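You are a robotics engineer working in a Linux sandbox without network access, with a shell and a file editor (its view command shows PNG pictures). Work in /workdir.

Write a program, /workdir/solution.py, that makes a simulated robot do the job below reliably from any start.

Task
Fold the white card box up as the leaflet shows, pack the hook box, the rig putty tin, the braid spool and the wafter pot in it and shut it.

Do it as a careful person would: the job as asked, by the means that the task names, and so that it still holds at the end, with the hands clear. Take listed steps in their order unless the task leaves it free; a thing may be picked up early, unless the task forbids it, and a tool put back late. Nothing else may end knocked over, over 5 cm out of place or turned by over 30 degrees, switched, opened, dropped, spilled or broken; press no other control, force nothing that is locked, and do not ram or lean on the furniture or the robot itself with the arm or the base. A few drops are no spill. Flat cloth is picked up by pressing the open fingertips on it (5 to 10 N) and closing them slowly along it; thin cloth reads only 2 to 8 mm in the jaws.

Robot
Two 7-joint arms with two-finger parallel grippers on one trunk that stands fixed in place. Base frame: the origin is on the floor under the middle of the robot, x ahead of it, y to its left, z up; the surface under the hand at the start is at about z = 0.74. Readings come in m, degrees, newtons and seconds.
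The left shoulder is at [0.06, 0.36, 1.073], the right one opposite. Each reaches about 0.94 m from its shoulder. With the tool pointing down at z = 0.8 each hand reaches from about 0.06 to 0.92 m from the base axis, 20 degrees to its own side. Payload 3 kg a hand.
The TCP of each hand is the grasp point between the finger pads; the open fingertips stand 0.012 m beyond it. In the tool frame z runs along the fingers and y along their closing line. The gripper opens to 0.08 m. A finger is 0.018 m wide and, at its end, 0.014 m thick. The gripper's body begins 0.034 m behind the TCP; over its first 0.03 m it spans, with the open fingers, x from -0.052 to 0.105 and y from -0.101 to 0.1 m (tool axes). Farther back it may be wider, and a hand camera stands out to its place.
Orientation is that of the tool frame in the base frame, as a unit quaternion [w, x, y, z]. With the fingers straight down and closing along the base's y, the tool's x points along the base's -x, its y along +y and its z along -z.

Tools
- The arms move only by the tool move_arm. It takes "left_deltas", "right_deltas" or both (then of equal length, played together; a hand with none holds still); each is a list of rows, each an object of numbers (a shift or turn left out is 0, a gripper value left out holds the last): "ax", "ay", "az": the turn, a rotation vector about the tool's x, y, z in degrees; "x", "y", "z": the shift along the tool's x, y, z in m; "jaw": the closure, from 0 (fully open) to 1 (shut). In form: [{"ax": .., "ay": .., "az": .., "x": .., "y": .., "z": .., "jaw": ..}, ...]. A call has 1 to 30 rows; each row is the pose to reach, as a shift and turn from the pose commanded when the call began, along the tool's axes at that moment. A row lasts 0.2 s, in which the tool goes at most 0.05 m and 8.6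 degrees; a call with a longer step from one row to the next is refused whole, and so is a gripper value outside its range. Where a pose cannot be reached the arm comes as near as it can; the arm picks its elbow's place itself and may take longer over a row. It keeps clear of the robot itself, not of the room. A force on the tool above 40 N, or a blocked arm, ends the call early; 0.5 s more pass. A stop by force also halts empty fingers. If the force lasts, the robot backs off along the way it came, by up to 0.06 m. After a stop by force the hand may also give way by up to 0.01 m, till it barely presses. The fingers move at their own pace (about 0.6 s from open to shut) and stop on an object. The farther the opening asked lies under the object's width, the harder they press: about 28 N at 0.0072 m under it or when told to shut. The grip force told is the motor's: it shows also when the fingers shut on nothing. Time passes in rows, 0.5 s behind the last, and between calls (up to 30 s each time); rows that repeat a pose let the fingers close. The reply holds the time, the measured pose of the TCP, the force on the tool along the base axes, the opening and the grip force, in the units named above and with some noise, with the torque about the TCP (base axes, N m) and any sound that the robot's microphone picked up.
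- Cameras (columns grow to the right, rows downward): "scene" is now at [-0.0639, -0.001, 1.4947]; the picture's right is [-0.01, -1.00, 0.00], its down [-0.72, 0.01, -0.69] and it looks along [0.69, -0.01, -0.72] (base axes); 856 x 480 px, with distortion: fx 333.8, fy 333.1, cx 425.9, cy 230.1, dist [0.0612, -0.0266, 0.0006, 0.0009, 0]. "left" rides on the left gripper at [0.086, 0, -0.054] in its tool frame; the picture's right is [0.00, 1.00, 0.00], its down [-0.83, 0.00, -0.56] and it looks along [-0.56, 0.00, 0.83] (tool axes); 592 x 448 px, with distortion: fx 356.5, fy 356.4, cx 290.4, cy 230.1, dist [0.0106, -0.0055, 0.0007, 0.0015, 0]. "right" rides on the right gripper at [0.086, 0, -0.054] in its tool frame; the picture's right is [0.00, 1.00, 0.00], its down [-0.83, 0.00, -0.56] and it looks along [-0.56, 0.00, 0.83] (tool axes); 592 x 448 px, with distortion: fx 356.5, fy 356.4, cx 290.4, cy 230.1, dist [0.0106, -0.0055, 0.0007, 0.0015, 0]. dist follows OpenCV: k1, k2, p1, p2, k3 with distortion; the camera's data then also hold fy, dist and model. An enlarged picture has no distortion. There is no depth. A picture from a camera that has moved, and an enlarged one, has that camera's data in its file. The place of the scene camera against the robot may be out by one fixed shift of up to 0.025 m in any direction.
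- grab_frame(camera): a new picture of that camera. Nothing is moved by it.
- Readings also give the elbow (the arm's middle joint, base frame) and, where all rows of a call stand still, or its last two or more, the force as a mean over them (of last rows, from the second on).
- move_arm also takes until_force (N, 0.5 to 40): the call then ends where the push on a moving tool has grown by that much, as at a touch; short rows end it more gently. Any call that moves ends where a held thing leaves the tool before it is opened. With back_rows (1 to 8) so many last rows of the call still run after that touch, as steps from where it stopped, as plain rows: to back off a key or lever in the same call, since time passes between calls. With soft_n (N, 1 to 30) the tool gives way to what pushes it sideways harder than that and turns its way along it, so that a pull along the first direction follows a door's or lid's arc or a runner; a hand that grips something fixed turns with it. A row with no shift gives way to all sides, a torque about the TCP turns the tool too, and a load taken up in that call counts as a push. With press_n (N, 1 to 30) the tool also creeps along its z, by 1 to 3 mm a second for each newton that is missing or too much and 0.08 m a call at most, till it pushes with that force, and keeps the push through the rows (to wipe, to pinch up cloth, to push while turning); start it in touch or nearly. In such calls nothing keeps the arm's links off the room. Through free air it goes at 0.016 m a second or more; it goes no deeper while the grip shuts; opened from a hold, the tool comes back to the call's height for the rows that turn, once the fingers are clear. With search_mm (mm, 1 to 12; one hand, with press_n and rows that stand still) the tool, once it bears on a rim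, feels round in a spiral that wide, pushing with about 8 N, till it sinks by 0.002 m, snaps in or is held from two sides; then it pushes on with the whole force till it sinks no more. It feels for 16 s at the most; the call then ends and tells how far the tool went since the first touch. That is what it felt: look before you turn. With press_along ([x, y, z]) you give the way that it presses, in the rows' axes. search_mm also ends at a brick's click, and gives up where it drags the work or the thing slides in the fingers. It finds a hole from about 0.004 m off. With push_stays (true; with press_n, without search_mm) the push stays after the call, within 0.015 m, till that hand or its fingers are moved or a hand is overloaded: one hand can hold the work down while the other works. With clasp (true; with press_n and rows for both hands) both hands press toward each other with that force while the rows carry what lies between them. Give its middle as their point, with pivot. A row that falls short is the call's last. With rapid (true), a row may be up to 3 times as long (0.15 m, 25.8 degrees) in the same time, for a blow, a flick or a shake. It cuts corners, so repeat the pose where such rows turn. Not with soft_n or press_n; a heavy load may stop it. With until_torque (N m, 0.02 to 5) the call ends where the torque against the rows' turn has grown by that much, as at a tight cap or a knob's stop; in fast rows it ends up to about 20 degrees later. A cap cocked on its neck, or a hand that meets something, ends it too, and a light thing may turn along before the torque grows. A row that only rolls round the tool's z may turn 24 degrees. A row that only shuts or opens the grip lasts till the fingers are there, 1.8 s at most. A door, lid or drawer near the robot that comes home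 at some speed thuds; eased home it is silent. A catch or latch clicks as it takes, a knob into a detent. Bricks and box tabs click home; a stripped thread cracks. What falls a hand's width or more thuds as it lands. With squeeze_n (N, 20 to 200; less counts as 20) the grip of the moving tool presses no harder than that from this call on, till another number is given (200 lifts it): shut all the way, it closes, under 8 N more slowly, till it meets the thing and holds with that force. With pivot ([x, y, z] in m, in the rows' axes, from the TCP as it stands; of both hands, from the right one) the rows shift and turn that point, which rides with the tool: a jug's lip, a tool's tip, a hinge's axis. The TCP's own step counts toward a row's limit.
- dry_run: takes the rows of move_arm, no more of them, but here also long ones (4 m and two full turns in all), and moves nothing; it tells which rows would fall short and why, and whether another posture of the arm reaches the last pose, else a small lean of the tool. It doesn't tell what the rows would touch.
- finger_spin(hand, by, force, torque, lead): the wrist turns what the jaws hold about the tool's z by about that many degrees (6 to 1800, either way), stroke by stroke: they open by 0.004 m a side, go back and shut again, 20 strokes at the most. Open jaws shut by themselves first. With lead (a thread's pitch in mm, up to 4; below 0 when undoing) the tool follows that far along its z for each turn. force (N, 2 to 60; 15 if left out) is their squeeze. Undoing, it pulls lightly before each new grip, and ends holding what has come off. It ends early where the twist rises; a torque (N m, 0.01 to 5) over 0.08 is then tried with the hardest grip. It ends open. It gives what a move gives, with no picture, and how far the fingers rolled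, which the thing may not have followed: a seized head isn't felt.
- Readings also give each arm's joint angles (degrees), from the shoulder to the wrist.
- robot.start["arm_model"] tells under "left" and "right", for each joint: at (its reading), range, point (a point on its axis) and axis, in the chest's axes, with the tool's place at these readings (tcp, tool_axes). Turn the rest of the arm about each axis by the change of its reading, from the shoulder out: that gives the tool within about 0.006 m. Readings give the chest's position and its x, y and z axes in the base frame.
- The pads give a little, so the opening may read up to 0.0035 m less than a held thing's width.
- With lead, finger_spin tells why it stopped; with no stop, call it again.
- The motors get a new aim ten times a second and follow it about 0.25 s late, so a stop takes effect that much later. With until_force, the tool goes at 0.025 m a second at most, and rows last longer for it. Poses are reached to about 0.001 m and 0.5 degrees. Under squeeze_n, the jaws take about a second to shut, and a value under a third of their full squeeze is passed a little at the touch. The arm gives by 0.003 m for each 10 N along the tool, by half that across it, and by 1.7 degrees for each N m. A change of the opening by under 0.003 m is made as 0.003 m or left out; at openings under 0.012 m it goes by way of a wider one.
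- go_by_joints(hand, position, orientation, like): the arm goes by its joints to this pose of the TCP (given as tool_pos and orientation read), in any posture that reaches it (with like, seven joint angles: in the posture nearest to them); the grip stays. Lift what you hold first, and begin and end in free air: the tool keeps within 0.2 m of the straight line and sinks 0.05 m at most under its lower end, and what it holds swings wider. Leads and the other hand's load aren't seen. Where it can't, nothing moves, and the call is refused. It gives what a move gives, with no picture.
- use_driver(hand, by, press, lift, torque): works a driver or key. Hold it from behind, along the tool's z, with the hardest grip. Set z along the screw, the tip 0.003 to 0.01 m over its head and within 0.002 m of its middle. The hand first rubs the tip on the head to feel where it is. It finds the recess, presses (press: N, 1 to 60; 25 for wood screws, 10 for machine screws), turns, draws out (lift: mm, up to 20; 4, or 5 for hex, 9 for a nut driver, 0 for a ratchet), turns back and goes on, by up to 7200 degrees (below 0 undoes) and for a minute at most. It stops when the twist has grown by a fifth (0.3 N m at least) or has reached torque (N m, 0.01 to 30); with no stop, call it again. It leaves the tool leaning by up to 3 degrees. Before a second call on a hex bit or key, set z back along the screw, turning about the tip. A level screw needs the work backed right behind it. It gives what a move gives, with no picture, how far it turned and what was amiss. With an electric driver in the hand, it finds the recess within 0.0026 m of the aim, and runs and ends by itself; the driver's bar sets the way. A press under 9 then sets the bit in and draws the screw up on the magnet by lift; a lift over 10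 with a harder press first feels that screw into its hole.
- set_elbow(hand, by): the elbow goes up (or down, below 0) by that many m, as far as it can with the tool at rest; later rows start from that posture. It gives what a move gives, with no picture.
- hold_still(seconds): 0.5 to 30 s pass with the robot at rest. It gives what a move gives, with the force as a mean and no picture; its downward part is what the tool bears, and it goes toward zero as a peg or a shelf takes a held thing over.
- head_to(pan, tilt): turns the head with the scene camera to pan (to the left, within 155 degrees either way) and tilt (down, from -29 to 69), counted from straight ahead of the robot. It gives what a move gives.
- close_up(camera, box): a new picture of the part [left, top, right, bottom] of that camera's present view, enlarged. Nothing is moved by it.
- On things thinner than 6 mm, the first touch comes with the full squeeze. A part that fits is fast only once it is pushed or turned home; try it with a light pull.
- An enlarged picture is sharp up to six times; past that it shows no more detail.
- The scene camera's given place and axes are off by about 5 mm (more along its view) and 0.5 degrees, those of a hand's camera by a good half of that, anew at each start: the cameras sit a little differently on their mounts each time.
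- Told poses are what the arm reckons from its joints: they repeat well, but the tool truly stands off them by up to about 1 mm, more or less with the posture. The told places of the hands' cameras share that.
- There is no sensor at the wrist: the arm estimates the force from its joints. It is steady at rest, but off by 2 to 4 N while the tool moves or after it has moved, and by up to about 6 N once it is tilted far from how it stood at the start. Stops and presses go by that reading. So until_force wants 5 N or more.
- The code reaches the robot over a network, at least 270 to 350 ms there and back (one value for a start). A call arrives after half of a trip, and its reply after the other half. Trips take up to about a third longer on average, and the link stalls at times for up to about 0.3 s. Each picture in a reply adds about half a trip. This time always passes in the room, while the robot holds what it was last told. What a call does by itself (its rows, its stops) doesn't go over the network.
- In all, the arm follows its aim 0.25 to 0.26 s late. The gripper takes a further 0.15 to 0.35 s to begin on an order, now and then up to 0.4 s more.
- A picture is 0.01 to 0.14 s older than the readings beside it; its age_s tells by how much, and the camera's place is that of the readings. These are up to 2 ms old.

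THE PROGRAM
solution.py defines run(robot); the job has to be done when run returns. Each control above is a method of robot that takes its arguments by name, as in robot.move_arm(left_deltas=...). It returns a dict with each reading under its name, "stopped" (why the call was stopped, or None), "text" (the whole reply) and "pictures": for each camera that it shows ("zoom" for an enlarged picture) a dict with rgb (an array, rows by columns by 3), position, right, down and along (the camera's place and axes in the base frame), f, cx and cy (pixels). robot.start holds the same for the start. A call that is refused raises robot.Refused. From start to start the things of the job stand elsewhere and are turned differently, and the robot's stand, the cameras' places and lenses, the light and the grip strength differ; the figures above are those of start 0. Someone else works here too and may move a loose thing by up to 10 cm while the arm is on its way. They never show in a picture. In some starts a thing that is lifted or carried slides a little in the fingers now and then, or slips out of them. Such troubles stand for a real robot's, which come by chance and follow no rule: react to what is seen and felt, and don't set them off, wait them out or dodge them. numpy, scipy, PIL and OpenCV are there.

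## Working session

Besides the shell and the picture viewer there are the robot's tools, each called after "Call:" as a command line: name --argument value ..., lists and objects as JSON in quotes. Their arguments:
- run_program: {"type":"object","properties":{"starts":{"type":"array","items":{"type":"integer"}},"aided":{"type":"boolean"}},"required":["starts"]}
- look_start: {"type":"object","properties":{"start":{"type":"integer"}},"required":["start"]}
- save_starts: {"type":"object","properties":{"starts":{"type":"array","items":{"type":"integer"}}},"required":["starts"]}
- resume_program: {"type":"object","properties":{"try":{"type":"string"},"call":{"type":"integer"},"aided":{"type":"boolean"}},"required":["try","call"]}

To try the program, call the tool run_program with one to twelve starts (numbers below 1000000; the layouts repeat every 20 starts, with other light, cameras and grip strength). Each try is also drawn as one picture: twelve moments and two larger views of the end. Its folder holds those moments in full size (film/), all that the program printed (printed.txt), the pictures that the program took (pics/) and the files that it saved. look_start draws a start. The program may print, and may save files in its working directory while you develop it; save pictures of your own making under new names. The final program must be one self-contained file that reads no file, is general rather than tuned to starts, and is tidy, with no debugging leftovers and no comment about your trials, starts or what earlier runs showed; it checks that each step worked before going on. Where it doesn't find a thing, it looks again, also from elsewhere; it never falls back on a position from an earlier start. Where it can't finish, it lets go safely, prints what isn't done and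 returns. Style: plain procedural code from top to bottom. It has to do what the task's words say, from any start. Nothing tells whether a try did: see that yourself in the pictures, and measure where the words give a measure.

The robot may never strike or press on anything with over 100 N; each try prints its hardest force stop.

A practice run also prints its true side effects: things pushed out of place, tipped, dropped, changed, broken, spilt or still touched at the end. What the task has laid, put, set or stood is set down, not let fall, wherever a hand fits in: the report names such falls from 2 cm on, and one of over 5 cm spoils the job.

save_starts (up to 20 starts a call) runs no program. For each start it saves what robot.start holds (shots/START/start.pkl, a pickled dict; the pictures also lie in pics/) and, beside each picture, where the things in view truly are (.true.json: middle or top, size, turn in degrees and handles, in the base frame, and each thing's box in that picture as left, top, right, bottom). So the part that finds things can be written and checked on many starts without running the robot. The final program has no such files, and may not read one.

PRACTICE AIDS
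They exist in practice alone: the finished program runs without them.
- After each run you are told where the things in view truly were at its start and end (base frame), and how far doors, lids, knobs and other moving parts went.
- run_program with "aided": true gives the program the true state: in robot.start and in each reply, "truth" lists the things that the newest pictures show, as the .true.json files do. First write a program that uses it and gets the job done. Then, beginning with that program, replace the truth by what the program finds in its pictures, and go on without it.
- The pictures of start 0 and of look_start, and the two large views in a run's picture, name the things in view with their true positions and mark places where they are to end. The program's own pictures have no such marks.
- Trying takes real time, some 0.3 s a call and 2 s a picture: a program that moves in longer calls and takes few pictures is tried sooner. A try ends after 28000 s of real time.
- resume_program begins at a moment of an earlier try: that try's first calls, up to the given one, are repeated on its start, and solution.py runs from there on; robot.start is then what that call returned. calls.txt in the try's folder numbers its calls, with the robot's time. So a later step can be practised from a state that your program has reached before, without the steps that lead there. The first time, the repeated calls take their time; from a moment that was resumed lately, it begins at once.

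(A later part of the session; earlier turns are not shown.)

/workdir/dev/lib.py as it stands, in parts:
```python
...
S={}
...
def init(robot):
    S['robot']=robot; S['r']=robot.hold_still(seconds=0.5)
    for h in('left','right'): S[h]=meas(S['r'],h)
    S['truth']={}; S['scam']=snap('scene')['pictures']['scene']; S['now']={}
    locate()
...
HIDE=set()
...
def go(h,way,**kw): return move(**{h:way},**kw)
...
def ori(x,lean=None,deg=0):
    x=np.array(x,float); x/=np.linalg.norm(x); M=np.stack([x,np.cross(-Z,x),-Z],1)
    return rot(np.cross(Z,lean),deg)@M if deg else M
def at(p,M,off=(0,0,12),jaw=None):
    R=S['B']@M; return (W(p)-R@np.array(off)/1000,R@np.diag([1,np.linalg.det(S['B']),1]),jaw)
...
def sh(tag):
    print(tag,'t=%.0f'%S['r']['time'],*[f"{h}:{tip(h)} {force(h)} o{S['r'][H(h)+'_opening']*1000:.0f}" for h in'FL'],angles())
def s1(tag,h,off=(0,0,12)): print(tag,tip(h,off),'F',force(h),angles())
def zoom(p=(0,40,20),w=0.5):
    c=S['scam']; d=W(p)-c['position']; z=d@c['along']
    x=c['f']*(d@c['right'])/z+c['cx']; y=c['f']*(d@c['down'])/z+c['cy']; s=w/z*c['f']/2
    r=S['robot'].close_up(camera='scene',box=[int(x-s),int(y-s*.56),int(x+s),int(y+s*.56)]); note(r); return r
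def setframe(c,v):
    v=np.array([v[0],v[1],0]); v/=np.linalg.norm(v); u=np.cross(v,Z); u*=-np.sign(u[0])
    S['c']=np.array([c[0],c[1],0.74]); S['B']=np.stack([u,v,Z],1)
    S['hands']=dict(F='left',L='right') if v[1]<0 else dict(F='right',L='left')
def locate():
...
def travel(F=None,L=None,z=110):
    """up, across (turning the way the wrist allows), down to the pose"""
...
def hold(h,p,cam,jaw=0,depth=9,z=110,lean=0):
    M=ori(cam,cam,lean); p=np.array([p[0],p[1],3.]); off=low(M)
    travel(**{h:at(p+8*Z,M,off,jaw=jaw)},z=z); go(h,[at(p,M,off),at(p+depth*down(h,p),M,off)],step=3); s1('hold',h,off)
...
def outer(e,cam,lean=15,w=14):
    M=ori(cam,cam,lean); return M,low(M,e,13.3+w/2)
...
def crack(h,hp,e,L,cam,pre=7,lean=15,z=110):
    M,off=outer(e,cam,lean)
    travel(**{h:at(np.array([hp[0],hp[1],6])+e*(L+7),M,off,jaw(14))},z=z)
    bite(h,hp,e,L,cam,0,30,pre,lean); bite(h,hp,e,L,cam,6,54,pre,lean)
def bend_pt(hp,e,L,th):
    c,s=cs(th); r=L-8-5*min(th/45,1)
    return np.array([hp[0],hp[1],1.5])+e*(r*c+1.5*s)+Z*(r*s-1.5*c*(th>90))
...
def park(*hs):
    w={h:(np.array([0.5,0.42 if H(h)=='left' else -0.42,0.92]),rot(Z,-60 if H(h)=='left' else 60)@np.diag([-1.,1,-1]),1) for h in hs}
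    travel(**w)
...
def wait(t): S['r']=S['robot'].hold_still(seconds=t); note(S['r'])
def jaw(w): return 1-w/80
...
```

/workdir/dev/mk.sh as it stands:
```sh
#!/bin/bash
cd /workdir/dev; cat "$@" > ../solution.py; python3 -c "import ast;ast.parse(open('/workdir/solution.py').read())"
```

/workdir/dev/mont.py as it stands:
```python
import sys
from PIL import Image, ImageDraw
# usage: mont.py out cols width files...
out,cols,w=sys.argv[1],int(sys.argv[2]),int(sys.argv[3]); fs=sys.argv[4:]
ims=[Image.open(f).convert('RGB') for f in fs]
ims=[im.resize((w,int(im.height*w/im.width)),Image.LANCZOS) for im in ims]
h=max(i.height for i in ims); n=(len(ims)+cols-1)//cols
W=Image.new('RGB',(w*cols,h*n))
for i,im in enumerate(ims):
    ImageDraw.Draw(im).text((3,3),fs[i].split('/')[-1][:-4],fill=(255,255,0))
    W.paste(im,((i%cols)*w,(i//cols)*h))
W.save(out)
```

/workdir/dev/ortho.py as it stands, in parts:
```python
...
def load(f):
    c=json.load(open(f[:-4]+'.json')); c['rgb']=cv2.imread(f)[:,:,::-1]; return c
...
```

Call:
resume_program --try "039_start0" --call 167 --aided true

```text
start 0: the program ran to its end; ended at 446 s after 21 calls; force stops 0; side effects: none; picture: runs/041_start0/film.png
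truly, at the start (base frame, m): white card box middle [0.614, 0.031, 0.741], turned 167.0 degrees; hook box middle [0.766, -0.426, 0.749], turned 150.0 degrees; white card box inside top [0.614, 0.029, 0.743], turned 167.0 degrees; rig putty tin middle [0.815, -0.316, 0.749], turned 7.0 degrees; braid spool middle [0.492, 0.287, 0.749], turned -140.0 degrees; wafter pot middle [0.818, 0.241, 0.753], turned 23.0 degrees; white card box right front ear middle [0.521, 0.173, 0.741], turned to -0.0 degrees (shut 90.0, open 0.0); white card box right side middle [0.494, 0.059, 0.741], turned to 0.0 degrees (shut 90.0, open 0.0); white card box wall top middle [0.648, 0.175, 0.741], turned to -0.0 degrees (shut 90.0, open 0.0); white card box front wall middle [0.641, 0.146, 0.741], turned to -0.0 degrees (shut 90.0, open 0.0); white card box inner wall middle [0.655, 0.204, 0.741], turned to -0.0 degrees (shut 90.0, open 0.0); white card box left lid wing middle [0.67, -0.223, 0.741], turned to 0.0 degrees (shut 90.0, open 0.0); white card box lid middle [0.561, -0.194, 0.741], turned to 0.0 degrees (shut 90.0, open 0.0); white card box lid flap middle [0.536, -0.3, 0.741], turned to 0.0 degrees (shut 90.0, open 0.0); white card box left back ear middle [0.707, -0.112, 0.741], turned to 0.0 degrees (shut 90.0, open 0.0); white card box back wall middle [0.587, -0.084, 0.741], turned to -0.0 degrees (shut 90.0, open 0.0)
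truly, at the end (base frame, m): white card box middle [0.477, -0.011, 0.742], turned 177.0 degrees; hook box middle [0.766, -0.426, 0.749], turned 150.0 degrees; white card box inside top [0.476, -0.012, 0.743], turned 177.0 degrees; rig putty tin middle [0.815, -0.316, 0.749], turned 7.0 degrees; braid spool middle [0.492, 0.287, 0.749], turned -140.0 degrees; wafter pot middle [0.818, 0.241, 0.753], turned 23.0 degrees; white card box lid flap middle [0.456, -0.35, 0.742], turned to 0.1 degrees (shut 90.0, open 0.0); white card box lid middle [0.463, -0.242, 0.742], turned to -0.0 degrees (shut 90.0, open 0.0); white card box left lid wing middle [0.575, -0.252, 0.742], turned to 0.1 degrees (shut 90.0, open 0.0); white card box right lid wing middle [0.35, -0.238, 0.741], turned to -0.1 degrees (shut 90.0, open 0.0); white card box back wall middle [0.469, -0.129, 0.742], turned to 0.0 degrees (shut 90.0, open 0.0); white card box left back ear middle [0.539, -0.106, 0.769], turned to 84.5 degrees (shut 90.0, open 0.0); white card box right back ear middle [0.403, -0.098, 0.769], turned to 84.0 degrees (shut 90.0, open 0.0); white card box wall top middle [0.482, 0.078, 0.795], turned to 83.3 degrees (shut 90.0, open 0.0); white card box front wall middle [0.482, 0.081, 0.768], turned to 89.5 degrees (shut 90.0, open 0.0); white card box inner wall middle [0.482, 0.074, 0.769], turned to 95.9 degrees (shut 90.0, open 0.0)
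truly, parts that move: white card box right front ear turns from 90 (shut) to 0 (open) degrees: -0 at the start, -0 to 89.6 on the way, 89.6 at the end; white card box right side turns from 90 (shut) to 0 (open) degrees: 0 at the start, 0 to 89 on the way, 89 at the end; white card box wall top turns from 90 (shut) to 0 (open) degrees: -0 at the start, -0 to 83.3 on the way, 83.3 at the end; white card box front wall turns from 90 (shut) to 0 (open) degrees: -0 at the start, -0 to 89.5 on the way, 89.5 at the end; white card box inner wall turns from 90 (shut) to 0 (open) degrees: -0 at the start, -0 to 95.9 on the way, 95.9 at the end; white card box left lid wing turns from 90 (shut) to 0 (open) degrees: 0 at the start, 0 to 0.1 on the way, 0.1 at the end; white card box lid turns from 90 (shut) to 0 (open) degrees: 0 at the start, 0 to 0 on the way, -0 at the end; white card box lid flap turns from 90 (shut) to 0 (open) degrees: 0 at the start, 0 to 0.1 on the way, 0.1 at the end
moved [0. 0.] yaw 0.0
hold [-30.2 275.6   2.9] F [-4.6 -0.7 22.3] 
TEXT left hand out of reach, approached as far as the arm can: row 18 (row 18: the arm would meet the other arm; short by 0.018 m and 1.0 degrees)
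 bite [143.4 210.1   7. ] F [-0.6 -0.1 -1. ] 
 bite [142.9 209.8   6.8] F [-0.1  0.4 -0.2] 
 bend 90 [ 88.  206.6  37.3] F [ 0.9  1.2 -0.4] 
 bend 162 [ 55.2 205.8  15.4] F [1.  1.6 0.2] 
held t=433 F:[103.6 214.9  17.3] [1.  1.7 0.1] o70 L:[-30.  267.3   5.1] [-3.9 -0.5 22. ] o80 
 bend 50 [108.7 206.7  29.6] F [-0.1 -0.  -1.1] 
RESYNC left [-3.8 20.3  4.6] None []
STOP t=445 F:[   9.4 -450.9  172.6] [ 0.1  1.7 -1. ] o0 L:[-45.7 408.2 168.1] [-0.5  2.3 -1.2] o0
```

```bash
cd /workdir; cat >> dev/lib.py <<'EOF'
def slide(x,y,h='L',p=(0,200),cam=U):
    M=ori(cam); q=np.array([*p,3.-7])
    travel(**{h:at(q+15*Z,M,jaw=0)}); go(h,[at(q,M)],step=3); s1('press',h)
    c0,v0=S['c'].copy(),S['B'][:,1].copy(); c1=np.array([x,y*-np.sign(v0[1]),0.74]); v1=V*np.sign(v0[1]); w=[]
    for t in np.linspace(0,1,int(np.linalg.norm(c1-c0)/0.008)+4)[1:]:
        setframe(c0+(c1-c0)*t,v0+(v1-v0)*t); w.append(at(q,M))
    go(h,w+w[-1:]*3); s1('slid',h); go(h,[at(q+30*Z,M)])
def bend2(h,hp,e,L,cam,a,b,lean=15,w=70):
    M,off=outer(e,cam,lean,w)
    go(h,[at(bend_pt(hp,e,L,th),M,off) for th in np.linspace(a,b,int(abs(b-a)/5)+2)],step=5); s1(' bend %.0f'%b,h,off)
EOF
cat > dev/e22.py <<'EOF'

def fold(h,hp,hp2,e,L,cam,lean,peak,w=70):
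    crack(h,hp,e,L,cam,lean=lean,z=80)
    M,off=outer(e,cam,lean,14); hp2=np.array([*hp2,0.])
    go(h,[at(hp2+e*(L+10)+5*Z,M,off)])
    ths=np.linspace(0,90,20); way=[]
    for th in ths:
        k=np.interp(th,(40,90),(14,w)); M,off=outer(e,cam,lean,k); way.append(at(bend_pt(hp2,e,L,th),M,off,jaw(k)))
    go(h,way); s1(' 90',h,off)
    bend2(h,hp2,e,L,cam,90,peak,lean,w); wait(6); sh('held'); zoom((0,230,20),0.4); bend2(h,hp2,e,L,cam,peak,70,lean,w)
    park('F','L'); zoom((0,120,20),0.55); locate(); sh('done')
def main(robot):
    init(robot); zoom(); locate(); HIDE.update(('lbe','rbe','fw','iw','wt','ls','rs','lfe','rfe'))
    slide(0.48,0.19); park('L'); zoom(); locate()
    hold('F',(-45,200),-U,depth=10)
    fold('L',(91.9,255),(89,280),U,46,V,15,162)
    hold('F',(45,200),U,depth=10,lean=-8)
    fold('L',(-91.9,255),(-89,280),-U,46,V,15,162)
    hold('F',(0,195),-V,depth=9,lean=15)
    fold('L',(-38,317.5),(-38,315),V,45,-U,15,172)
EOF
dev/mk.sh lib.py e22.py
```

```text
(no output)
```

Call:
resume_program --try "039_start0" --call 167 --aided true

```text
start 0: the program ran to its end; ended at 526 s after 51 calls; force stops 0; side effects: none; picture: runs/042_start0/film.png
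truly, at the start (base frame, m): white card box middle [0.614, 0.031, 0.741], turned 167.0 degrees; hook box middle [0.766, -0.426, 0.749], turned 150.0 degrees; white card box inside top [0.614, 0.029, 0.743], turned 167.0 degrees; rig putty tin middle [0.815, -0.316, 0.749], turned 7.0 degrees; braid spool middle [0.492, 0.287, 0.749], turned -140.0 degrees; wafter pot middle [0.818, 0.241, 0.753], turned 23.0 degrees; white card box right front ear middle [0.521, 0.173, 0.741], turned to -0.0 degrees (shut 90.0, open 0.0); white card box right side middle [0.494, 0.059, 0.741], turned to 0.0 degrees (shut 90.0, open 0.0); white card box wall top middle [0.648, 0.175, 0.741], turned to -0.0 degrees (shut 90.0, open 0.0); white card box front wall middle [0.641, 0.146, 0.741], turned to -0.0 degrees (shut 90.0, open 0.0); white card box inner wall middle [0.655, 0.204, 0.741], turned to -0.0 degrees (shut 90.0, open 0.0); white card box left lid wing middle [0.67, -0.223, 0.741], turned to 0.0 degrees (shut 90.0, open 0.0); white card box lid middle [0.561, -0.194, 0.741], turned to 0.0 degrees (shut 90.0, open 0.0); white card box lid flap middle [0.536, -0.3, 0.741], turned to 0.0 degrees (shut 90.0, open 0.0); white card box left back ear middle [0.707, -0.112, 0.741], turned to 0.0 degrees (shut 90.0, open 0.0); white card box back wall middle [0.587, -0.084, 0.741], turned to -0.0 degrees (shut 90.0, open 0.0)
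truly, at the end (base frame, m): white card box middle [0.487, 0.113, 0.742], turned 179.0 degrees; white card box inside top [0.487, 0.111, 0.743], turned 179.0 degrees; braid spool middle [0.492, 0.287, 0.749], turned -140.0 degrees; wafter pot middle [0.818, 0.241, 0.753], turned 23.0 degrees; white card box right lid wing middle [0.389, -0.119, 0.762], turned to 88.8 degrees (shut 90.0, open 0.0); white card box lid middle [0.481, -0.118, 0.741], turned to 0.0 degrees (shut 90.0, open 0.0); white card box right back ear middle [0.417, 0.023, 0.769], turned to 83.7 degrees (shut 90.0, open 0.0); white card box back wall middle [0.484, -0.005, 0.742], turned to -0.0 degrees (shut 90.0, open 0.0); white card box left lid wing middle [0.594, -0.124, 0.742], turned to 0.1 degrees (shut 90.0, open 0.0); white card box left back ear middle [0.552, 0.02, 0.769], turned to 84.1 degrees (shut 90.0, open 0.0); white card box lid flap middle [0.478, -0.227, 0.742], turned to 0.0 degrees (shut 90.0, open 0.0); white card box right side middle [0.39, 0.115, 0.768], turned to 89.0 degrees (shut 90.0, open 0.0); white card box left side middle [0.584, 0.111, 0.768], turned to 88.9 degrees (shut 90.0, open 0.0); white card box wall top middle [0.489, 0.202, 0.795], turned to 83.3 degrees (shut 90.0, open 0.0); white card box right front ear middle [0.421, 0.203, 0.769], turned to 89.6 degrees (shut 90.0, open 0.0); white card box inner wall middle [0.489, 0.198, 0.769], turned to 95.9 degrees (shut 90.0, open 0.0)
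truly, parts that move: white card box right front ear turns from 90 (shut) to 0 (open) degrees: -0 at the start, -0 to 89.6 on the way, 89.6 at the end; white card box right side turns from 90 (shut) to 0 (open) degrees: 0 at the start, 0 to 89 on the way, 89 at the end; white card box wall top turns from 90 (shut) to 0 (open) degrees: -0 at the start, -0 to 83.3 on the way, 83.3 at the end; white card box front wall turns from 90 (shut) to 0 (open) degrees: -0 at the start, -0 to 89.5 on the way, 89.5 at the end; white card box inner wall turns from 90 (shut) to 0 (open) degrees: -0 at the start, -0 to 95.9 on the way, 95.9 at the end; white card box left lid wing turns from 90 (shut) to 0 (open) degrees: 0 at the start, 0 to 0.1 on the way, 0.1 at the end; white card box lid turns from 90 (shut) to 0 (open) degrees: 0 at the start, 0 to 0 on the way, 0 at the end; white card box lid flap turns from 90 (shut) to 0 (open) degrees: 0 at the start, 0 to 0 on the way, 0 at the end
moved [0. 0.] yaw 0.0
press [ -0.4 200.9   3.1] F [ 6.9  4.4 18.8] 
slid [ -1.9 201.7   3.1] F [ 0.2  8.9 14.3] 
moved [-9.7 79.9] yaw 2.5
hold [-43.9 200.5   2.6] F [-1.5  3.7 14.1] 
 bite [146.2 255.4   4.5] F [-1.9  0.8  0. ] rlw=8
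 bite [146.1 255.4   3.8] F [-2.9  0.8 -0.9] rlw=24
 90 [ 90.8 279.9  33.3] F [ 2.6  1.2 -3.9] rlw=88
TEXT right hand out of reach, approached as far as the arm can: row 16 (row 16: the arm would meet the other arm; short by 0.005 m and 0.0 degrees)
 bend 162 [ 60.4 279.3  19. ] F [ 2.  -1.3  2.4] rlw=149
held t=459 F:[-45.  198.3   2.7] [-2.3 -1.1 15.7] o80 L:[108.7 271.2  20.8] [ 1.5 -1.3  1.8] o69 rlw=150
 bend 70 [103.6 280.5  37.3] F [-2.7  1.3 -1.6] rlw=89
moved [ 2.5 -1.9] yaw -1.4
done t=471 F:[  -7.2 -307.7  168.1] [ 0.3  0.1 -0.5] o0 L:[-20.3 532.4 172. ] [-1.7  0.4 -1. ] o0 rlw=89
hold [ 45.9 200.1   3.1] F [-2.7  5.4 18.9] rlw=89
TEXT the right forearm leant on something, up to 28 N
 bite [-143.4  255.2    9. ] F [-1.3  1.2 -1.1] rlw=89
 bite [-143.3  254.9    9.3] F [-0.6  2.  -1.2] rlw=89
TEXT the right forearm leant on something, up to 4 N
 90 [-88.  279.8  39.2] F [-0.9  0.1 -2.7] rlw=89
TEXT right hand out of reach, approached as far as the arm can: row 15 (row 15: the arm would meet the other arm; short by 0.005 m and 0.0 degrees)
 bend 162 [-60.1 280.2  25.4] F [-2.7  1.  -1.5] rlw=89
held t=517 F:[ 54.8 199.5   4.3] [-3.1  2.6 22.1] o79 L:[-108.3  271.9   27.8] [-2.8  1.  -1.3] o70 rlw=89
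TEXT the left wrist leant on something, up to 5 N
 bend 70 [-103.5  280.5   44.4] F [ 0.6  1.9 -0.5] rlw=89
TEXT left hand out of reach, approached as far as the arm can: row 3 (row 3: the arm would meet the other arm; short by 0.021 m and 0.0 degrees)
RESYNC left [ -70.7 -495.4  -76.4] None ['left hand out of reach, approached as far as the arm can: row 1 (row 1: the arm would meet the other arm; short by 0.031 m and 4.0 degrees)']
STOP t=525 F:[ 55.9 188.6  91.7] [0.5 0.2 0.1] o0 L:[-135.5  304.9  129.9] [-0.9 -0.1 -2.1] o0 rlw=89
```

```bash
cd /workdir; cat >> dev/lib.py <<'EOF'
def tow(x,y):
    M=ori(U); q=np.array([0,-88,30.])
    travel(F=at(q+35*Z,M,jaw=jaw(44))); go('F',[at(q,M)],step=8); go('F',[at(q,M,jaw=1)]*6); sh('pinched')
    c0,v0=S['c'].copy(),S['B'][:,1].copy(); c1=np.array([x,y*-np.sign(v0[1]),0.74]); v1=V*np.sign(v0[1]); w=[]
    for t in np.linspace(0,1,int(np.linalg.norm(c1-c0)/0.015)+4)[1:]:
        setframe(c0+(c1-c0)*t,v0+(v1-v0)*t); w.append(at(q,M))
    go('F',w+w[-1:]*2+[at(q,M,jaw=jaw(44))]*5+[at(q+45*Z,M)])
def fold(h,hp,hp2,e,L,cam,lean,peak,w=70):
    crack(h,hp,e,L,cam,lean=lean,z=80)
    M,off=outer(e,cam,lean,14); hp2=np.array([*hp2,0.])
    go(h,[at(hp2+e*(L+10)+5*Z,M,off)])
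    ths=np.linspace(0,90,20); way=[]
    for th in ths:
        k=np.interp(th,(40,90),(14,w)); M,off=outer(e,cam,lean,k); way.append(at(bend_pt(hp2,e,L,th),M,off,jaw(k)))
    go(h,way); s1(' 90',h,off)
    bend2(h,hp2,e,L,cam,90,peak,lean,w); wait(6); sh('held'); zoom((0,230,20),0.4); bend2(h,hp2,e,L,cam,peak,70,lean,w)
    park('F','L'); zoom((0,120,20),0.55); locate(); sh('done')
EOF
cat > dev/e22.py <<'EOF'

def main(robot):
    init(robot); zoom(); locate(); HIDE.update(('lbe','rbe','fw','iw','wt','ls','rs','lfe','rfe'))
    tow(0.47,0.14); park('F'); zoom(); locate()
    for su in(1,-1):
        hold('F',(0,185),-V,depth=10,lean=20)
        fold('L',(91.9*su,255),(89*su,260),U*su,46,V,21,162)
    hold('F',(0,195),-V,depth=10,lean=20)
    fold('L',(-38,317.5),(-38,315),V,45,-U,15,172)
EOF
dev/mk.sh lib.py e22.py
```

```text
(no output)
```

Call:
resume_program --try "039_start0" --call 167 --aided true

```text
start 0: the program ran to its end; ended at 447 s after 26 calls; force stops 0; side effects: dp box lid is still touched; dp box right dust is still touched; picture: runs/043_start0/film.png
truly, at the start (base frame, m): white card box middle [0.614, 0.031, 0.741], turned 167.0 degrees; hook box middle [0.766, -0.426, 0.749], turned 150.0 degrees; white card box inside top [0.614, 0.029, 0.743], turned 167.0 degrees; rig putty tin middle [0.815, -0.316, 0.749], turned 7.0 degrees; braid spool middle [0.492, 0.287, 0.749], turned -140.0 degrees; wafter pot middle [0.818, 0.241, 0.753], turned 23.0 degrees; white card box right front ear middle [0.521, 0.173, 0.741], turned to -0.0 degrees (shut 90.0, open 0.0); white card box right side middle [0.494, 0.059, 0.741], turned to 0.0 degrees (shut 90.0, open 0.0); white card box wall top middle [0.648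, 0.175, 0.741], turned to -0.0 degrees (shut 90.0, open 0.0); white card box front wall middle [0.641, 0.146, 0.741], turned to -0.0 degrees (shut 90.0, open 0.0); white card box inner wall middle [0.655, 0.204, 0.741], turned to -0.0 degrees (shut 90.0, open 0.0); white card box left lid wing middle [0.67, -0.223, 0.741], turned to 0.0 degrees (shut 90.0, open 0.0); white card box lid middle [0.561, -0.194, 0.741], turned to 0.0 degrees (shut 90.0, open 0.0); white card box lid flap middle [0.536, -0.3, 0.741], turned to 0.0 degrees (shut 90.0, open 0.0); white card box left back ear middle [0.707, -0.112, 0.741], turned to 0.0 degrees (shut 90.0, open 0.0); white card box back wall middle [0.587, -0.084, 0.741], turned to -0.0 degrees (shut 90.0, open 0.0)
truly, at the end (base frame, m): white card box middle [0.471, 0.145, 0.742], turned -177.0 degrees; white card box inside top [0.471, 0.143, 0.743], turned -177.0 degrees; rig putty tin middle [0.815, -0.316, 0.749], turned 7.0 degrees; braid spool middle [0.492, 0.287, 0.749], turned -140.0 degrees; wafter pot middle [0.818, 0.241, 0.753], turned 23.0 degrees; white card box lid middle [0.484, -0.086, 0.741], turned to 0.0 degrees (shut 90.0, open 0.0); white card box right lid wing middle [0.396, -0.094, 0.762], turned to 100.7 degrees (shut 90.0, open 0.0); white card box back wall middle [0.478, 0.027, 0.742], turned to -0.0 degrees (shut 90.0, open 0.0); white card box right back ear middle [0.408, 0.05, 0.769], turned to 83.9 degrees (shut 90.0, open 0.0); white card box left back ear middle [0.544, 0.058, 0.769], turned to 84.4 degrees (shut 90.0, open 0.0); white card box left lid wing middle [0.597, -0.083, 0.742], turned to 0.1 degrees (shut 90.0, open 0.0); white card box right side middle [0.374, 0.14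, 0.768], turned to 89.0 degrees (shut 90.0, open 0.0); white card box left side middle [0.568, 0.15, 0.768], turned to 89.0 degrees (shut 90.0, open 0.0); white card box inner wall middle [0.466, 0.23, 0.769], turned to 97.6 degrees (shut 90.0, open 0.0); white card box wall top middle [0.466, 0.233, 0.795], turned to 81.5 degrees (shut 90.0, open 0.0); white card box front wall middle [0.466, 0.237, 0.768], turned to 89.5 degrees (shut 90.0, open 0.0)
truly, parts that move: white card box right front ear turns from 90 (shut) to 0 (open) degrees: -0 at the start, -0 to 89.6 on the way, 89.6 at the end; white card box right side turns from 90 (shut) to 0 (open) degrees: 0 at the start, 0 to 89 on the way, 89 at the end; white card box wall top turns from 90 (shut) to 0 (open) degrees: -0 at the start, -0 to 83.3 on the way, 81.5 at the end; white card box front wall turns from 90 (shut) to 0 (open) degrees: -0 at the start, -0 to 89.6 on the way, 89.5 at the end; white card box inner wall turns from 90 (shut) to 0 (open) degrees: -0 at the start, -0 to 97.6 on the way, 97.6 at the end; white card box left lid wing turns from 90 (shut) to 0 (open) degrees: 0 at the start, 0 to 0.1 on the way, 0.1 at the end; white card box lid turns from 90 (shut) to 0 (open) degrees: 0 at the start, 0 to 0.1 on the way, 0 at the end; white card box lid flap turns from 90 (shut) to 0 (open) degrees: 0 at the start, 0 to 0.1 on the way, 0.1 at the end
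moved [0. 0.] yaw 0.0
pinched t=398 F:[  0.4 -87.9  30.4] [-0.   0.4 -0.1] o10 L:[-44.4 408.  160.6] [-0.9  0.6 -1.2] o0 
moved [0.3 0.9] yaw 0.0
hold [  0.9 185.2   2.7] F [-1.8  5.1 16.8] 
 bite [146.6 255.1   4. ] F [-1.9  0.4 -1.9] rlw=8
 bite [145.9 255.    3.6] F [-0.9  0.3  0.3] rlw=23
 90 [ 92.4 259.6  33.1] F [ 2.3 -1.4 -5.1] rlw=89
RESYNC right [-15.    0.7  16. ] stopped in row 11 (left hand): the arm was blocked (hand on something outside); the commanded pose is now the measured one []
STOP t=446 F:[ -0.8 190.8   5.9] [-0.5 -0.2  1.1] o80 L:[121.3 251.3  32.2] [1.9 1.5 1.1] o70 rlw=101
```

```bash
cd /workdir; head -c 0 /dev/null; tail -27 runs/043_start0/calls.txt | tr '\n' ';'; cat > dev/e22.py <<'EOF'

def main(robot):
    init(robot); zoom(); locate(); HIDE.update(('lbe','rbe','fw','iw','wt','ls','rs','lfe','rfe'))
    tow(0.47,0.14); park('F'); zoom(); locate()
    for su in(1,-1):
        hold('F',(-10*su,185),-V,depth=13,lean=20,jaw=jaw(66))
        fold('L',(91.9*su,255),(89*su,260),U*su,46,V,21,162)
    hold('F',(0,195),-V,depth=13,lean=20)
    fold('L',(-38,317.5),(-38,315),V,45,-U,15,172)
EOF
dev/mk.sh lib.py e22.py
```

```text
167 385.1 s close_up;168 386.6 s hold_still;169 386.9 s grab_frame;170 387.4 s close_up;171 388.6 s move_arm;172 391.7 s move_arm;173 393.6 s move_arm;174 395.4 s move_arm;175 398.0 s move_arm;176 403.6 s move_arm;177 404.8 s move_arm;178 407.2 s move_arm;179 408.2 s move_arm;180 408.6 s close_up;181 409.8 s move_arm;182 413.0 s move_arm;183 415.8 s move_arm;184 418.0 s move_arm;185 419.0 s move_arm;186 422.1 s move_arm;187 427.7 s move_arm;188 433.1 s move_arm;189 437.3 s move_arm;190 438.3 s move_arm;191 443.2 s move_arm;192 446.0 s move_arm;193 446.3 s close_up;
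```

Call:
resume_program --try "039_start0" --call 167 --aided true

```text
start 0: the program ran to its end; ended at 448 s after 26 calls; force stops 0; side effects: dp box lid is still touched; dp box right dust is still touched; picture: runs/044_start0/film.png
truly, at the start (base frame, m): white card box middle [0.614, 0.031, 0.741], turned 167.0 degrees; hook box middle [0.766, -0.426, 0.749], turned 150.0 degrees; white card box inside top [0.614, 0.029, 0.743], turned 167.0 degrees; rig putty tin middle [0.815, -0.316, 0.749], turned 7.0 degrees; braid spool middle [0.492, 0.287, 0.749], turned -140.0 degrees; wafter pot middle [0.818, 0.241, 0.753], turned 23.0 degrees; white card box right front ear middle [0.521, 0.173, 0.741], turned to -0.0 degrees (shut 90.0, open 0.0); white card box right side middle [0.494, 0.059, 0.741], turned to 0.0 degrees (shut 90.0, open 0.0); white card box wall top middle [0.648, 0.175, 0.741], turned to -0.0 degrees (shut 90.0, open 0.0); white card box front wall middle [0.641, 0.146, 0.741], turned to -0.0 degrees (shut 90.0, open 0.0); white card box inner wall middle [0.655, 0.204, 0.741], turned to -0.0 degrees (shut 90.0, open 0.0); white card box left lid wing middle [0.67, -0.223, 0.741], turned to 0.0 degrees (shut 90.0, open 0.0); white card box lid middle [0.561, -0.194, 0.741], turned to 0.0 degrees (shut 90.0, open 0.0); white card box lid flap middle [0.536, -0.3, 0.741], turned to 0.0 degrees (shut 90.0, open 0.0); white card box left back ear middle [0.707, -0.112, 0.741], turned to 0.0 degrees (shut 90.0, open 0.0); white card box back wall middle [0.587, -0.084, 0.741], turned to -0.0 degrees (shut 90.0, open 0.0)
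truly, at the end (base frame, m): white card box middle [0.47, 0.141, 0.742], turned -179.0 degrees; white card box inside top [0.47, 0.139, 0.743], turned -179.0 degrees; rig putty tin middle [0.815, -0.316, 0.749], turned 7.0 degrees; braid spool middle [0.492, 0.287, 0.749], turned -140.0 degrees; wafter pot middle [0.818, 0.241, 0.753], turned 23.0 degrees; white card box lid middle [0.474, -0.091, 0.741], turned to 0.0 degrees (shut 90.0, open 0.0); white card box right lid wing middle [0.398, -0.096, 0.755], turned to 138.6 degrees (shut 90.0, open 0.0); white card box back wall middle [0.472, 0.022, 0.742], turned to -0.0 degrees (shut 90.0, open 0.0); white card box left lid wing middle [0.587, -0.092, 0.742], turned to 0.1 degrees (shut 90.0, open 0.0); white card box left back ear middle [0.539, 0.051, 0.769], turned to 84.4 degrees (shut 90.0, open 0.0); white card box right back ear middle [0.404, 0.048, 0.769], turned to 83.9 degrees (shut 90.0, open 0.0); white card box lid flap middle [0.476, -0.199, 0.742], turned to 0.0 degrees (shut 90.0, open 0.0); white card box left side middle [0.566, 0.142, 0.768], turned to 89.0 degrees (shut 90.0, open 0.0); white card box right side middle [0.373, 0.139, 0.768], turned to 89.0 degrees (shut 90.0, open 0.0); white card box inner wall middle [0.468, 0.225, 0.769], turned to 97.6 degrees (shut 90.0, open 0.0); white card box wall top middle [0.468, 0.229, 0.795], turned to 81.6 degrees (shut 90.0, open 0.0)
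truly, parts that move: white card box right front ear turns from 90 (shut) to 0 (open) degrees: -0 at the start, -0 to 89.6 on the way, 89.6 at the end; white card box right side turns from 90 (shut) to 0 (open) degrees: 0 at the start, 0 to 89 on the way, 89 at the end; white card box wall top turns from 90 (shut) to 0 (open) degrees: -0 at the start, -0 to 83.3 on the way, 81.6 at the end; white card box front wall turns from 90 (shut) to 0 (open) degrees: -0 at the start, -0 to 89.6 on the way, 89.5 at the end; white card box inner wall turns from 90 (shut) to 0 (open) degrees: -0 at the start, -0 to 97.6 on the way, 97.6 at the end; white card box left lid wing turns from 90 (shut) to 0 (open) degrees: 0 at the start, 0 to 0.1 on the way, 0.1 at the end; white card box lid turns from 90 (shut) to 0 (open) degrees: 0 at the start, 0 to 0.1 on the way, 0 at the end; white card box lid flap turns from 90 (shut) to 0 (open) degrees: 0 at the start, 0 to 0 on the way, 0 at the end
moved [0. 0.] yaw 0.0
pinched t=398 F:[  0.4 -87.9  30.4] [-0.   0.4 -0.1] o10 L:[-44.4 408.  160.6] [-0.9  0.6 -1.2] o0 
moved [-0.3  0.9] yaw -0.0
hold [ -9.  185.1   2.7] F [-1.4  4.7 22. ] 
 bite [146.3 255.1   3.7] F [-2.2  1.8 -1.4] rlw=8
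 bite [145.9 255.1   3.8] F [-1.3 -0.1 -0.3] rlw=24
 90 [ 92.1 259.7  32.8] F [ 2.3  1.6 -5.3] rlw=90
RESYNC right [-7.8  0.3 10.2] stopped in row 14 (left hand): the arm was blocked (hand on something outside); the commanded pose is now the measured one []
STOP t=448 F:[-10.2 191.8   6. ] [1.2 0.2 1.5] o66 L:[114.1 251.6  26.4] [1.4 0.1 0.8] o70 rlw=139
```

```bash
cd /workdir; python3 dev/mont.py /tmp/m.png 2 800 $(ls runs/044_start0/pics/*zoom.png | tail -1) $(ls runs/044_start0/film/* | tail -1); ls runs/044_start0/film
```

```text
00_385s.png
01_385s.png
02_387s.png
03_387s.png
04_387s.png
05_408s.png
06_408s.png
07_434s.png
08_434s.png
09_434s.png
10_448s.png
11_448s.png
```

View /tmp/m.png

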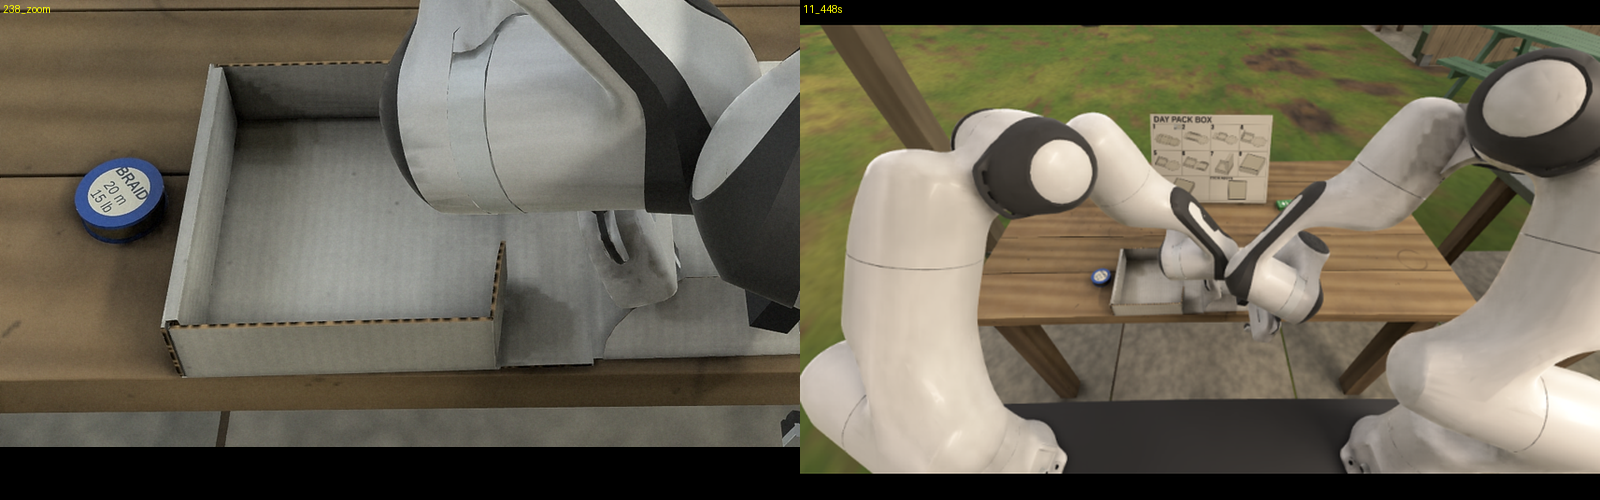

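```bash
cd /workdir; cat > dev/e23.py <<'EOF'

def main(robot):
    print(robot.start['text'])
    for c in('left','right'): robot.grab_frame(camera=c)
EOF
dev/mk.sh lib.py e23.py
```

```text
(no output)
```

Call:
resume_program --try "044_start0" --call 192

```text
start 0: the program ran to its end; ended at 449 s after 2 calls; force stops 0; side effects: dp box lid is still touched; dp box right dust is still touched; picture: runs/045_start0/film.png
truly, at the start (base frame, m): white card box middle [0.614, 0.031, 0.741], turned 167.0 degrees; hook box middle [0.766, -0.426, 0.749], turned 150.0 degrees; white card box inside top [0.614, 0.029, 0.743], turned 167.0 degrees; rig putty tin middle [0.815, -0.316, 0.749], turned 7.0 degrees; braid spool middle [0.492, 0.287, 0.749], turned -140.0 degrees; wafter pot middle [0.818, 0.241, 0.753], turned 23.0 degrees; white card box right front ear middle [0.521, 0.173, 0.741], turned to -0.0 degrees (shut 90.0, open 0.0); white card box right side middle [0.494, 0.059, 0.741], turned to 0.0 degrees (shut 90.0, open 0.0); white card box wall top middle [0.648, 0.175, 0.741], turned to -0.0 degrees (shut 90.0, open 0.0); white card box front wall middle [0.641, 0.146, 0.741], turned to -0.0 degrees (shut 90.0, open 0.0); white card box inner wall middle [0.655, 0.204, 0.741], turned to -0.0 degrees (shut 90.0, open 0.0); white card box left lid wing middle [0.67, -0.223, 0.741], turned to 0.0 degrees (shut 90.0, open 0.0); white card box lid middle [0.561, -0.194, 0.741], turned to 0.0 degrees (shut 90.0, open 0.0); white card box lid flap middle [0.536, -0.3, 0.741], turned to 0.0 degrees (shut 90.0, open 0.0); white card box left back ear middle [0.707, -0.112, 0.741], turned to 0.0 degrees (shut 90.0, open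 0.0); white card box back wall middle [0.587, -0.084, 0.741], turned to -0.0 degrees (shut 90.0, open 0.0)
truly, at the end (base frame, m): white card box middle [0.47, 0.141, 0.742], turned -179.0 degrees; white card box inside top [0.47, 0.139, 0.743], turned -179.0 degrees; rig putty tin middle [0.815, -0.316, 0.749], turned 7.0 degrees; braid spool middle [0.492, 0.287, 0.749], turned -140.0 degrees; white card box lid middle [0.474, -0.091, 0.741], turned to 0.0 degrees (shut 90.0, open 0.0); white card box right lid wing middle [0.398, -0.096, 0.755], turned to 138.6 degrees (shut 90.0, open 0.0); white card box back wall middle [0.472, 0.022, 0.742], turned to -0.0 degrees (shut 90.0, open 0.0); white card box left lid wing middle [0.587, -0.092, 0.742], turned to 0.1 degrees (shut 90.0, open 0.0); white card box left back ear middle [0.539, 0.051, 0.769], turned to 84.4 degrees (shut 90.0, open 0.0); white card box right back ear middle [0.404, 0.048, 0.769], turned to 83.9 degrees (shut 90.0, open 0.0); white card box lid flap middle [0.476, -0.199, 0.742], turned to 0.0 degrees (shut 90.0, open 0.0); white card box left side middle [0.566, 0.142, 0.768], turned to 89.0 degrees (shut 90.0, open 0.0); white card box right side middle [0.373, 0.139, 0.768], turned to 89.0 degrees (shut 90.0, open 0.0); white card box inner wall middle [0.468, 0.225, 0.769], turned to 97.6 degrees (shut 90.0, open 0.0); white card box wall top middle [0.468, 0.229, 0.795], turned to 81.6 degrees (shut 90.0, open 0.0); white card box front wall middle [0.468, 0.232, 0.768], turned to 89.5 degrees (shut 90.0, open 0.0)
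truly, parts that move: white card box right front ear turns from 90 (shut) to 0 (open) degrees: -0 at the start, -0 to 89.6 on the way, 89.6 at the end; white card box right side turns from 90 (shut) to 0 (open) degrees: 0 at the start, 0 to 89 on the way, 89 at the end; white card box wall top turns from 90 (shut) to 0 (open) degrees: -0 at the start, -0 to 83.3 on the way, 81.6 at the end; white card box front wall turns from 90 (shut) to 0 (open) degrees: -0 at the start, -0 to 89.6 on the way, 89.5 at the end; white card box inner wall turns from 90 (shut) to 0 (open) degrees: -0 at the start, -0 to 97.6 on the way, 97.6 at the end; white card box left lid wing turns from 90 (shut) to 0 (open) degrees: 0 at the start, 0 to 0.1 on the way, 0.1 at the end; white card box lid turns from 90 (shut) to 0 (open) degrees: 0 at the start, 0 to 0.1 on the way, 0 at the end; white card box lid flap turns from 90 (shut) to 0 (open) degrees: 0 at the start, 0 to 0 on the way, 0 at the end
time: 447.5
left_tool_pos: [0.4804, -0.0485, 0.7571]
left_orientation: [0.125, 0.691, 0.701, -0.124]
left_wrist_force: [-1.2, -0.2, 1.5]
left_ft_torque: [0.03, -0.24, 0.06]
left_opening: 0.0664
left_gripper_force: 0.0
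left_joint angles: [24.1, 38.7, 20.2, 123.8, 26.3, 6.9, -76.3]
left_elbow: [0.284, 0.2291, 1.271]
right_tool_pos: [0.3562, -0.1169, 0.7775]
right_orientation: [-0.131, 0.697, -0.693, -0.129]
right_wrist_force: [-1.4, -0.1, 0.8]
right_ft_torque: [0.13, -0.11, 0.37]
right_opening: 0.0702
right_gripper_force: 0.1
right_joint angles: [-20.9, 32.2, 58.4, 158.0, 49.1, -11.7, -109.4]
right_elbow: [0.2761, -0.367, 1.3179]
right joints allow a turn about the tool's z of: [0.0, -220.0]
chest position: [-0.0003, -0.0001, 1.073]
chest axes: [[1.0, 0.0, 0.0002], [0.0, 1.0, 0.0], [-0.0002, 0.0, 1.0]]
head pan, tilt: [-0.6, 46.2]
stops so far: 1
stopped in row 14 (left hand): the arm was blocked (hand on something outside); the commanded pose is now the measured one
```

```bash
cd /workdir; python3 dev/mont.py /tmp/m.png 2 700 $(ls runs/045_start0/pics/*left.png | tail -1) $(ls runs/045_start0/pics/*right.png | tail -1)
```

```text
(no output)
```

View /tmp/m.png

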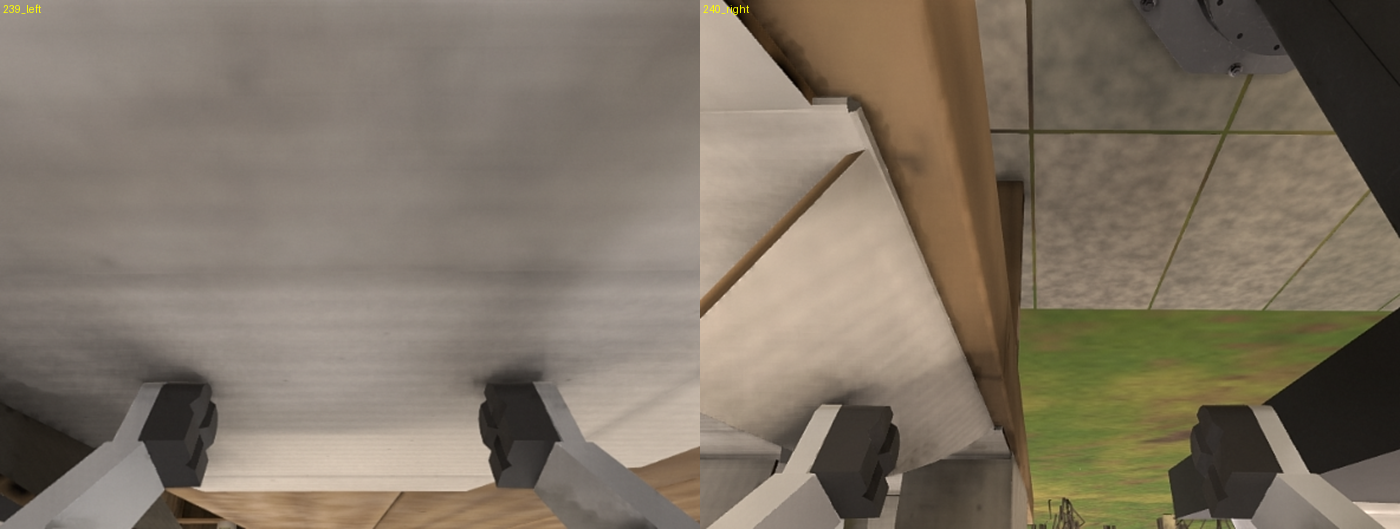

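```bash
cd /workdir; cat > dev/kin.py <<'EOF'
import pickle,numpy as np
from scipy.spatial.transform import Rotation as Rot
from scipy.optimize import least_squares
M=pickle.load(open('/workdir/shots/0/start.pkl','rb'))['arm_model']; CH=np.array([0,0,1.073])
def fk(h,q):
    m=M[h]; R=np.eye(3); t=np.zeros(3); P=[];A=[]
    for a,p,d in zip(np.array(m['axis']),np.array(m['point']),np.radians(np.array(q)-m['at'])):
        P.append(R@p+t+CH); A.append(R@a); r=Rot.from_rotvec(a/np.linalg.norm(a)*d).as_matrix(); t=t+R@(p-r@p); R=R@r
    return np.array(P),np.array(A),R@m['tcp']+t+CH,R@np.array(m['tool_axes']).T
def ik(h,p,R,q0=None):
    m=M[h]; lo,hi=np.array(m['range']).T; best=None
    for j7 in ((-150,-50,50) if q0 is None else (q0[6],)):
        s=np.array([*(m['at'] if q0 is None else q0)[:6],j7],float)
        def f(q):
            _,_,t,T=fk(h,q); return np.r_[(t-p)*1000,Rot.from_matrix(T.T@R).as_rotvec()*300,q[2]*0.01,q[4]*0.002]
        r=least_squares(f,np.clip(s,lo+1,hi-1),bounds=(lo,hi))
        if best is None or r.cost<best.cost: best=r
    return best.x,np.linalg.norm(best.fun[:6])
def spheres(h,q):
    P,A,t,T=fk(h,q); w=P[5]; f=(w-P[3]); j6=A[5]*(-1 if h=='left' else 1); fa=A[4]*np.sign(A[4]@f); out=[]
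    for s in np.linspace(0,0.14,8): out.append(('bridge',w+j6*(0.083-0.1*s)-fa*s,0.047-0.1*s))
    for s in np.linspace(0.2,0.36,6): out.append(('fore',w-fa*s,0.06))
    out.append(('j6',w,0.05))
    for s in np.linspace(0.10,0.245,7): out.append(('j7',t-T[:,2]*s,0.046))
    out.append(('j67',(w+t-T[:,2]*0.207)/2,0.05))
    for y in np.linspace(-0.075,0.075,7):
        for z in(0.06,0.08): out.append(('hand',t-T[:,2]*z+T[:,1]*y,0.028))
    out.append(('cam',t-T[:,2]*0.062+T[:,0]*0.085,0.028)); out.append(('mx',t-T[:,2]*0.052-T[:,0]*0.036,0.02))
    return out
def gap(ql,qr):
    return sorted((round((np.linalg.norm(a[1]-b[1])-a[2]-b[2])*1000),a[0],b[0]) for a in spheres('left',ql) for b in spheres('right',qr))[0]
if __name__=='__main__':
    np.set_printoptions(precision=3,suppress=True)
    ql=[24.1,38.7,20.2,123.8,26.3,6.9,-76.3]; qr=[-20.9,32.2,58.4,158.0,49.1,-11.7,-109.4]
    for h,q in(('left',ql),('right',qr)):
        P,A,t,T=fk(h,q); print(t,P[3],P[5],A[5]); print(ik(h,t,T))
    print(gap(ql,qr))
EOF
python3 dev/kin.py
```

```text
[ 0.48  -0.048  0.757] [0.284 0.229 1.271] [0.394 0.041 0.944] [ 0.224  0.915 -0.336]
(array([ 44.187,  36.946,   2.364, 119.996,  57.071,  14.757, -97.87 ]), np.float64(0.0001690305439172544))
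[ 0.356 -0.117  0.777] [ 0.277 -0.367  1.317] [ 0.273 -0.165  0.981] [0.326 0.882 0.341]
(array([ 15.391,  27.024,   0.223, 149.371, -83.87 , -20.379,   9.697]), np.float64(0.0006667094685557327))
(8, 'bridge', 'bridge')
```

```bash
cd /workdir; cat > dev/e23.py <<'EOF'

def jq(tag): print(tag,S['r']['left_joint angles'],S['r']['right_joint angles'],S['r']['left_elbow'],S['r']['right_elbow'])
def main(robot):
    init(robot); zoom(); locate(); jq('start')
    M=ori(-V,-V,20); travel(F=at((0,160,40),M,jaw=0)); jq('F')
    M2,off=outer(U,V,21,70); travel(L=at((110,300,40),M2,off,0.1)); jq('L')
    for k in range(2):
        for h in('left','right'):
            S['r']=r=robot.set_elbow(hand=h,by=-0.06); print([l for l in r['text'].split('\n') if not l.startswith(('time','left_','right_','left joints','right joints','chest','head'))])
        jq('elbow')
    go('L',[at((80,300,40),M2,off),at((110,300,40),M2,off)],step=3); jq('moved L')
    S['r']=robot.hold_still(seconds=6); jq('wait')
    go('F',[at((0,160,70),M),at((0,160,40),M)],step=3); jq('moved F')
    park('F','L'); jq('park')
    travel(F=at((0,160,40),M,jaw=0)); travel(L=at((110,300,40),M2,off,0.1)); jq('again')
EOF
dev/mk.sh lib.py e23.py
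```

```text
(no output)
```

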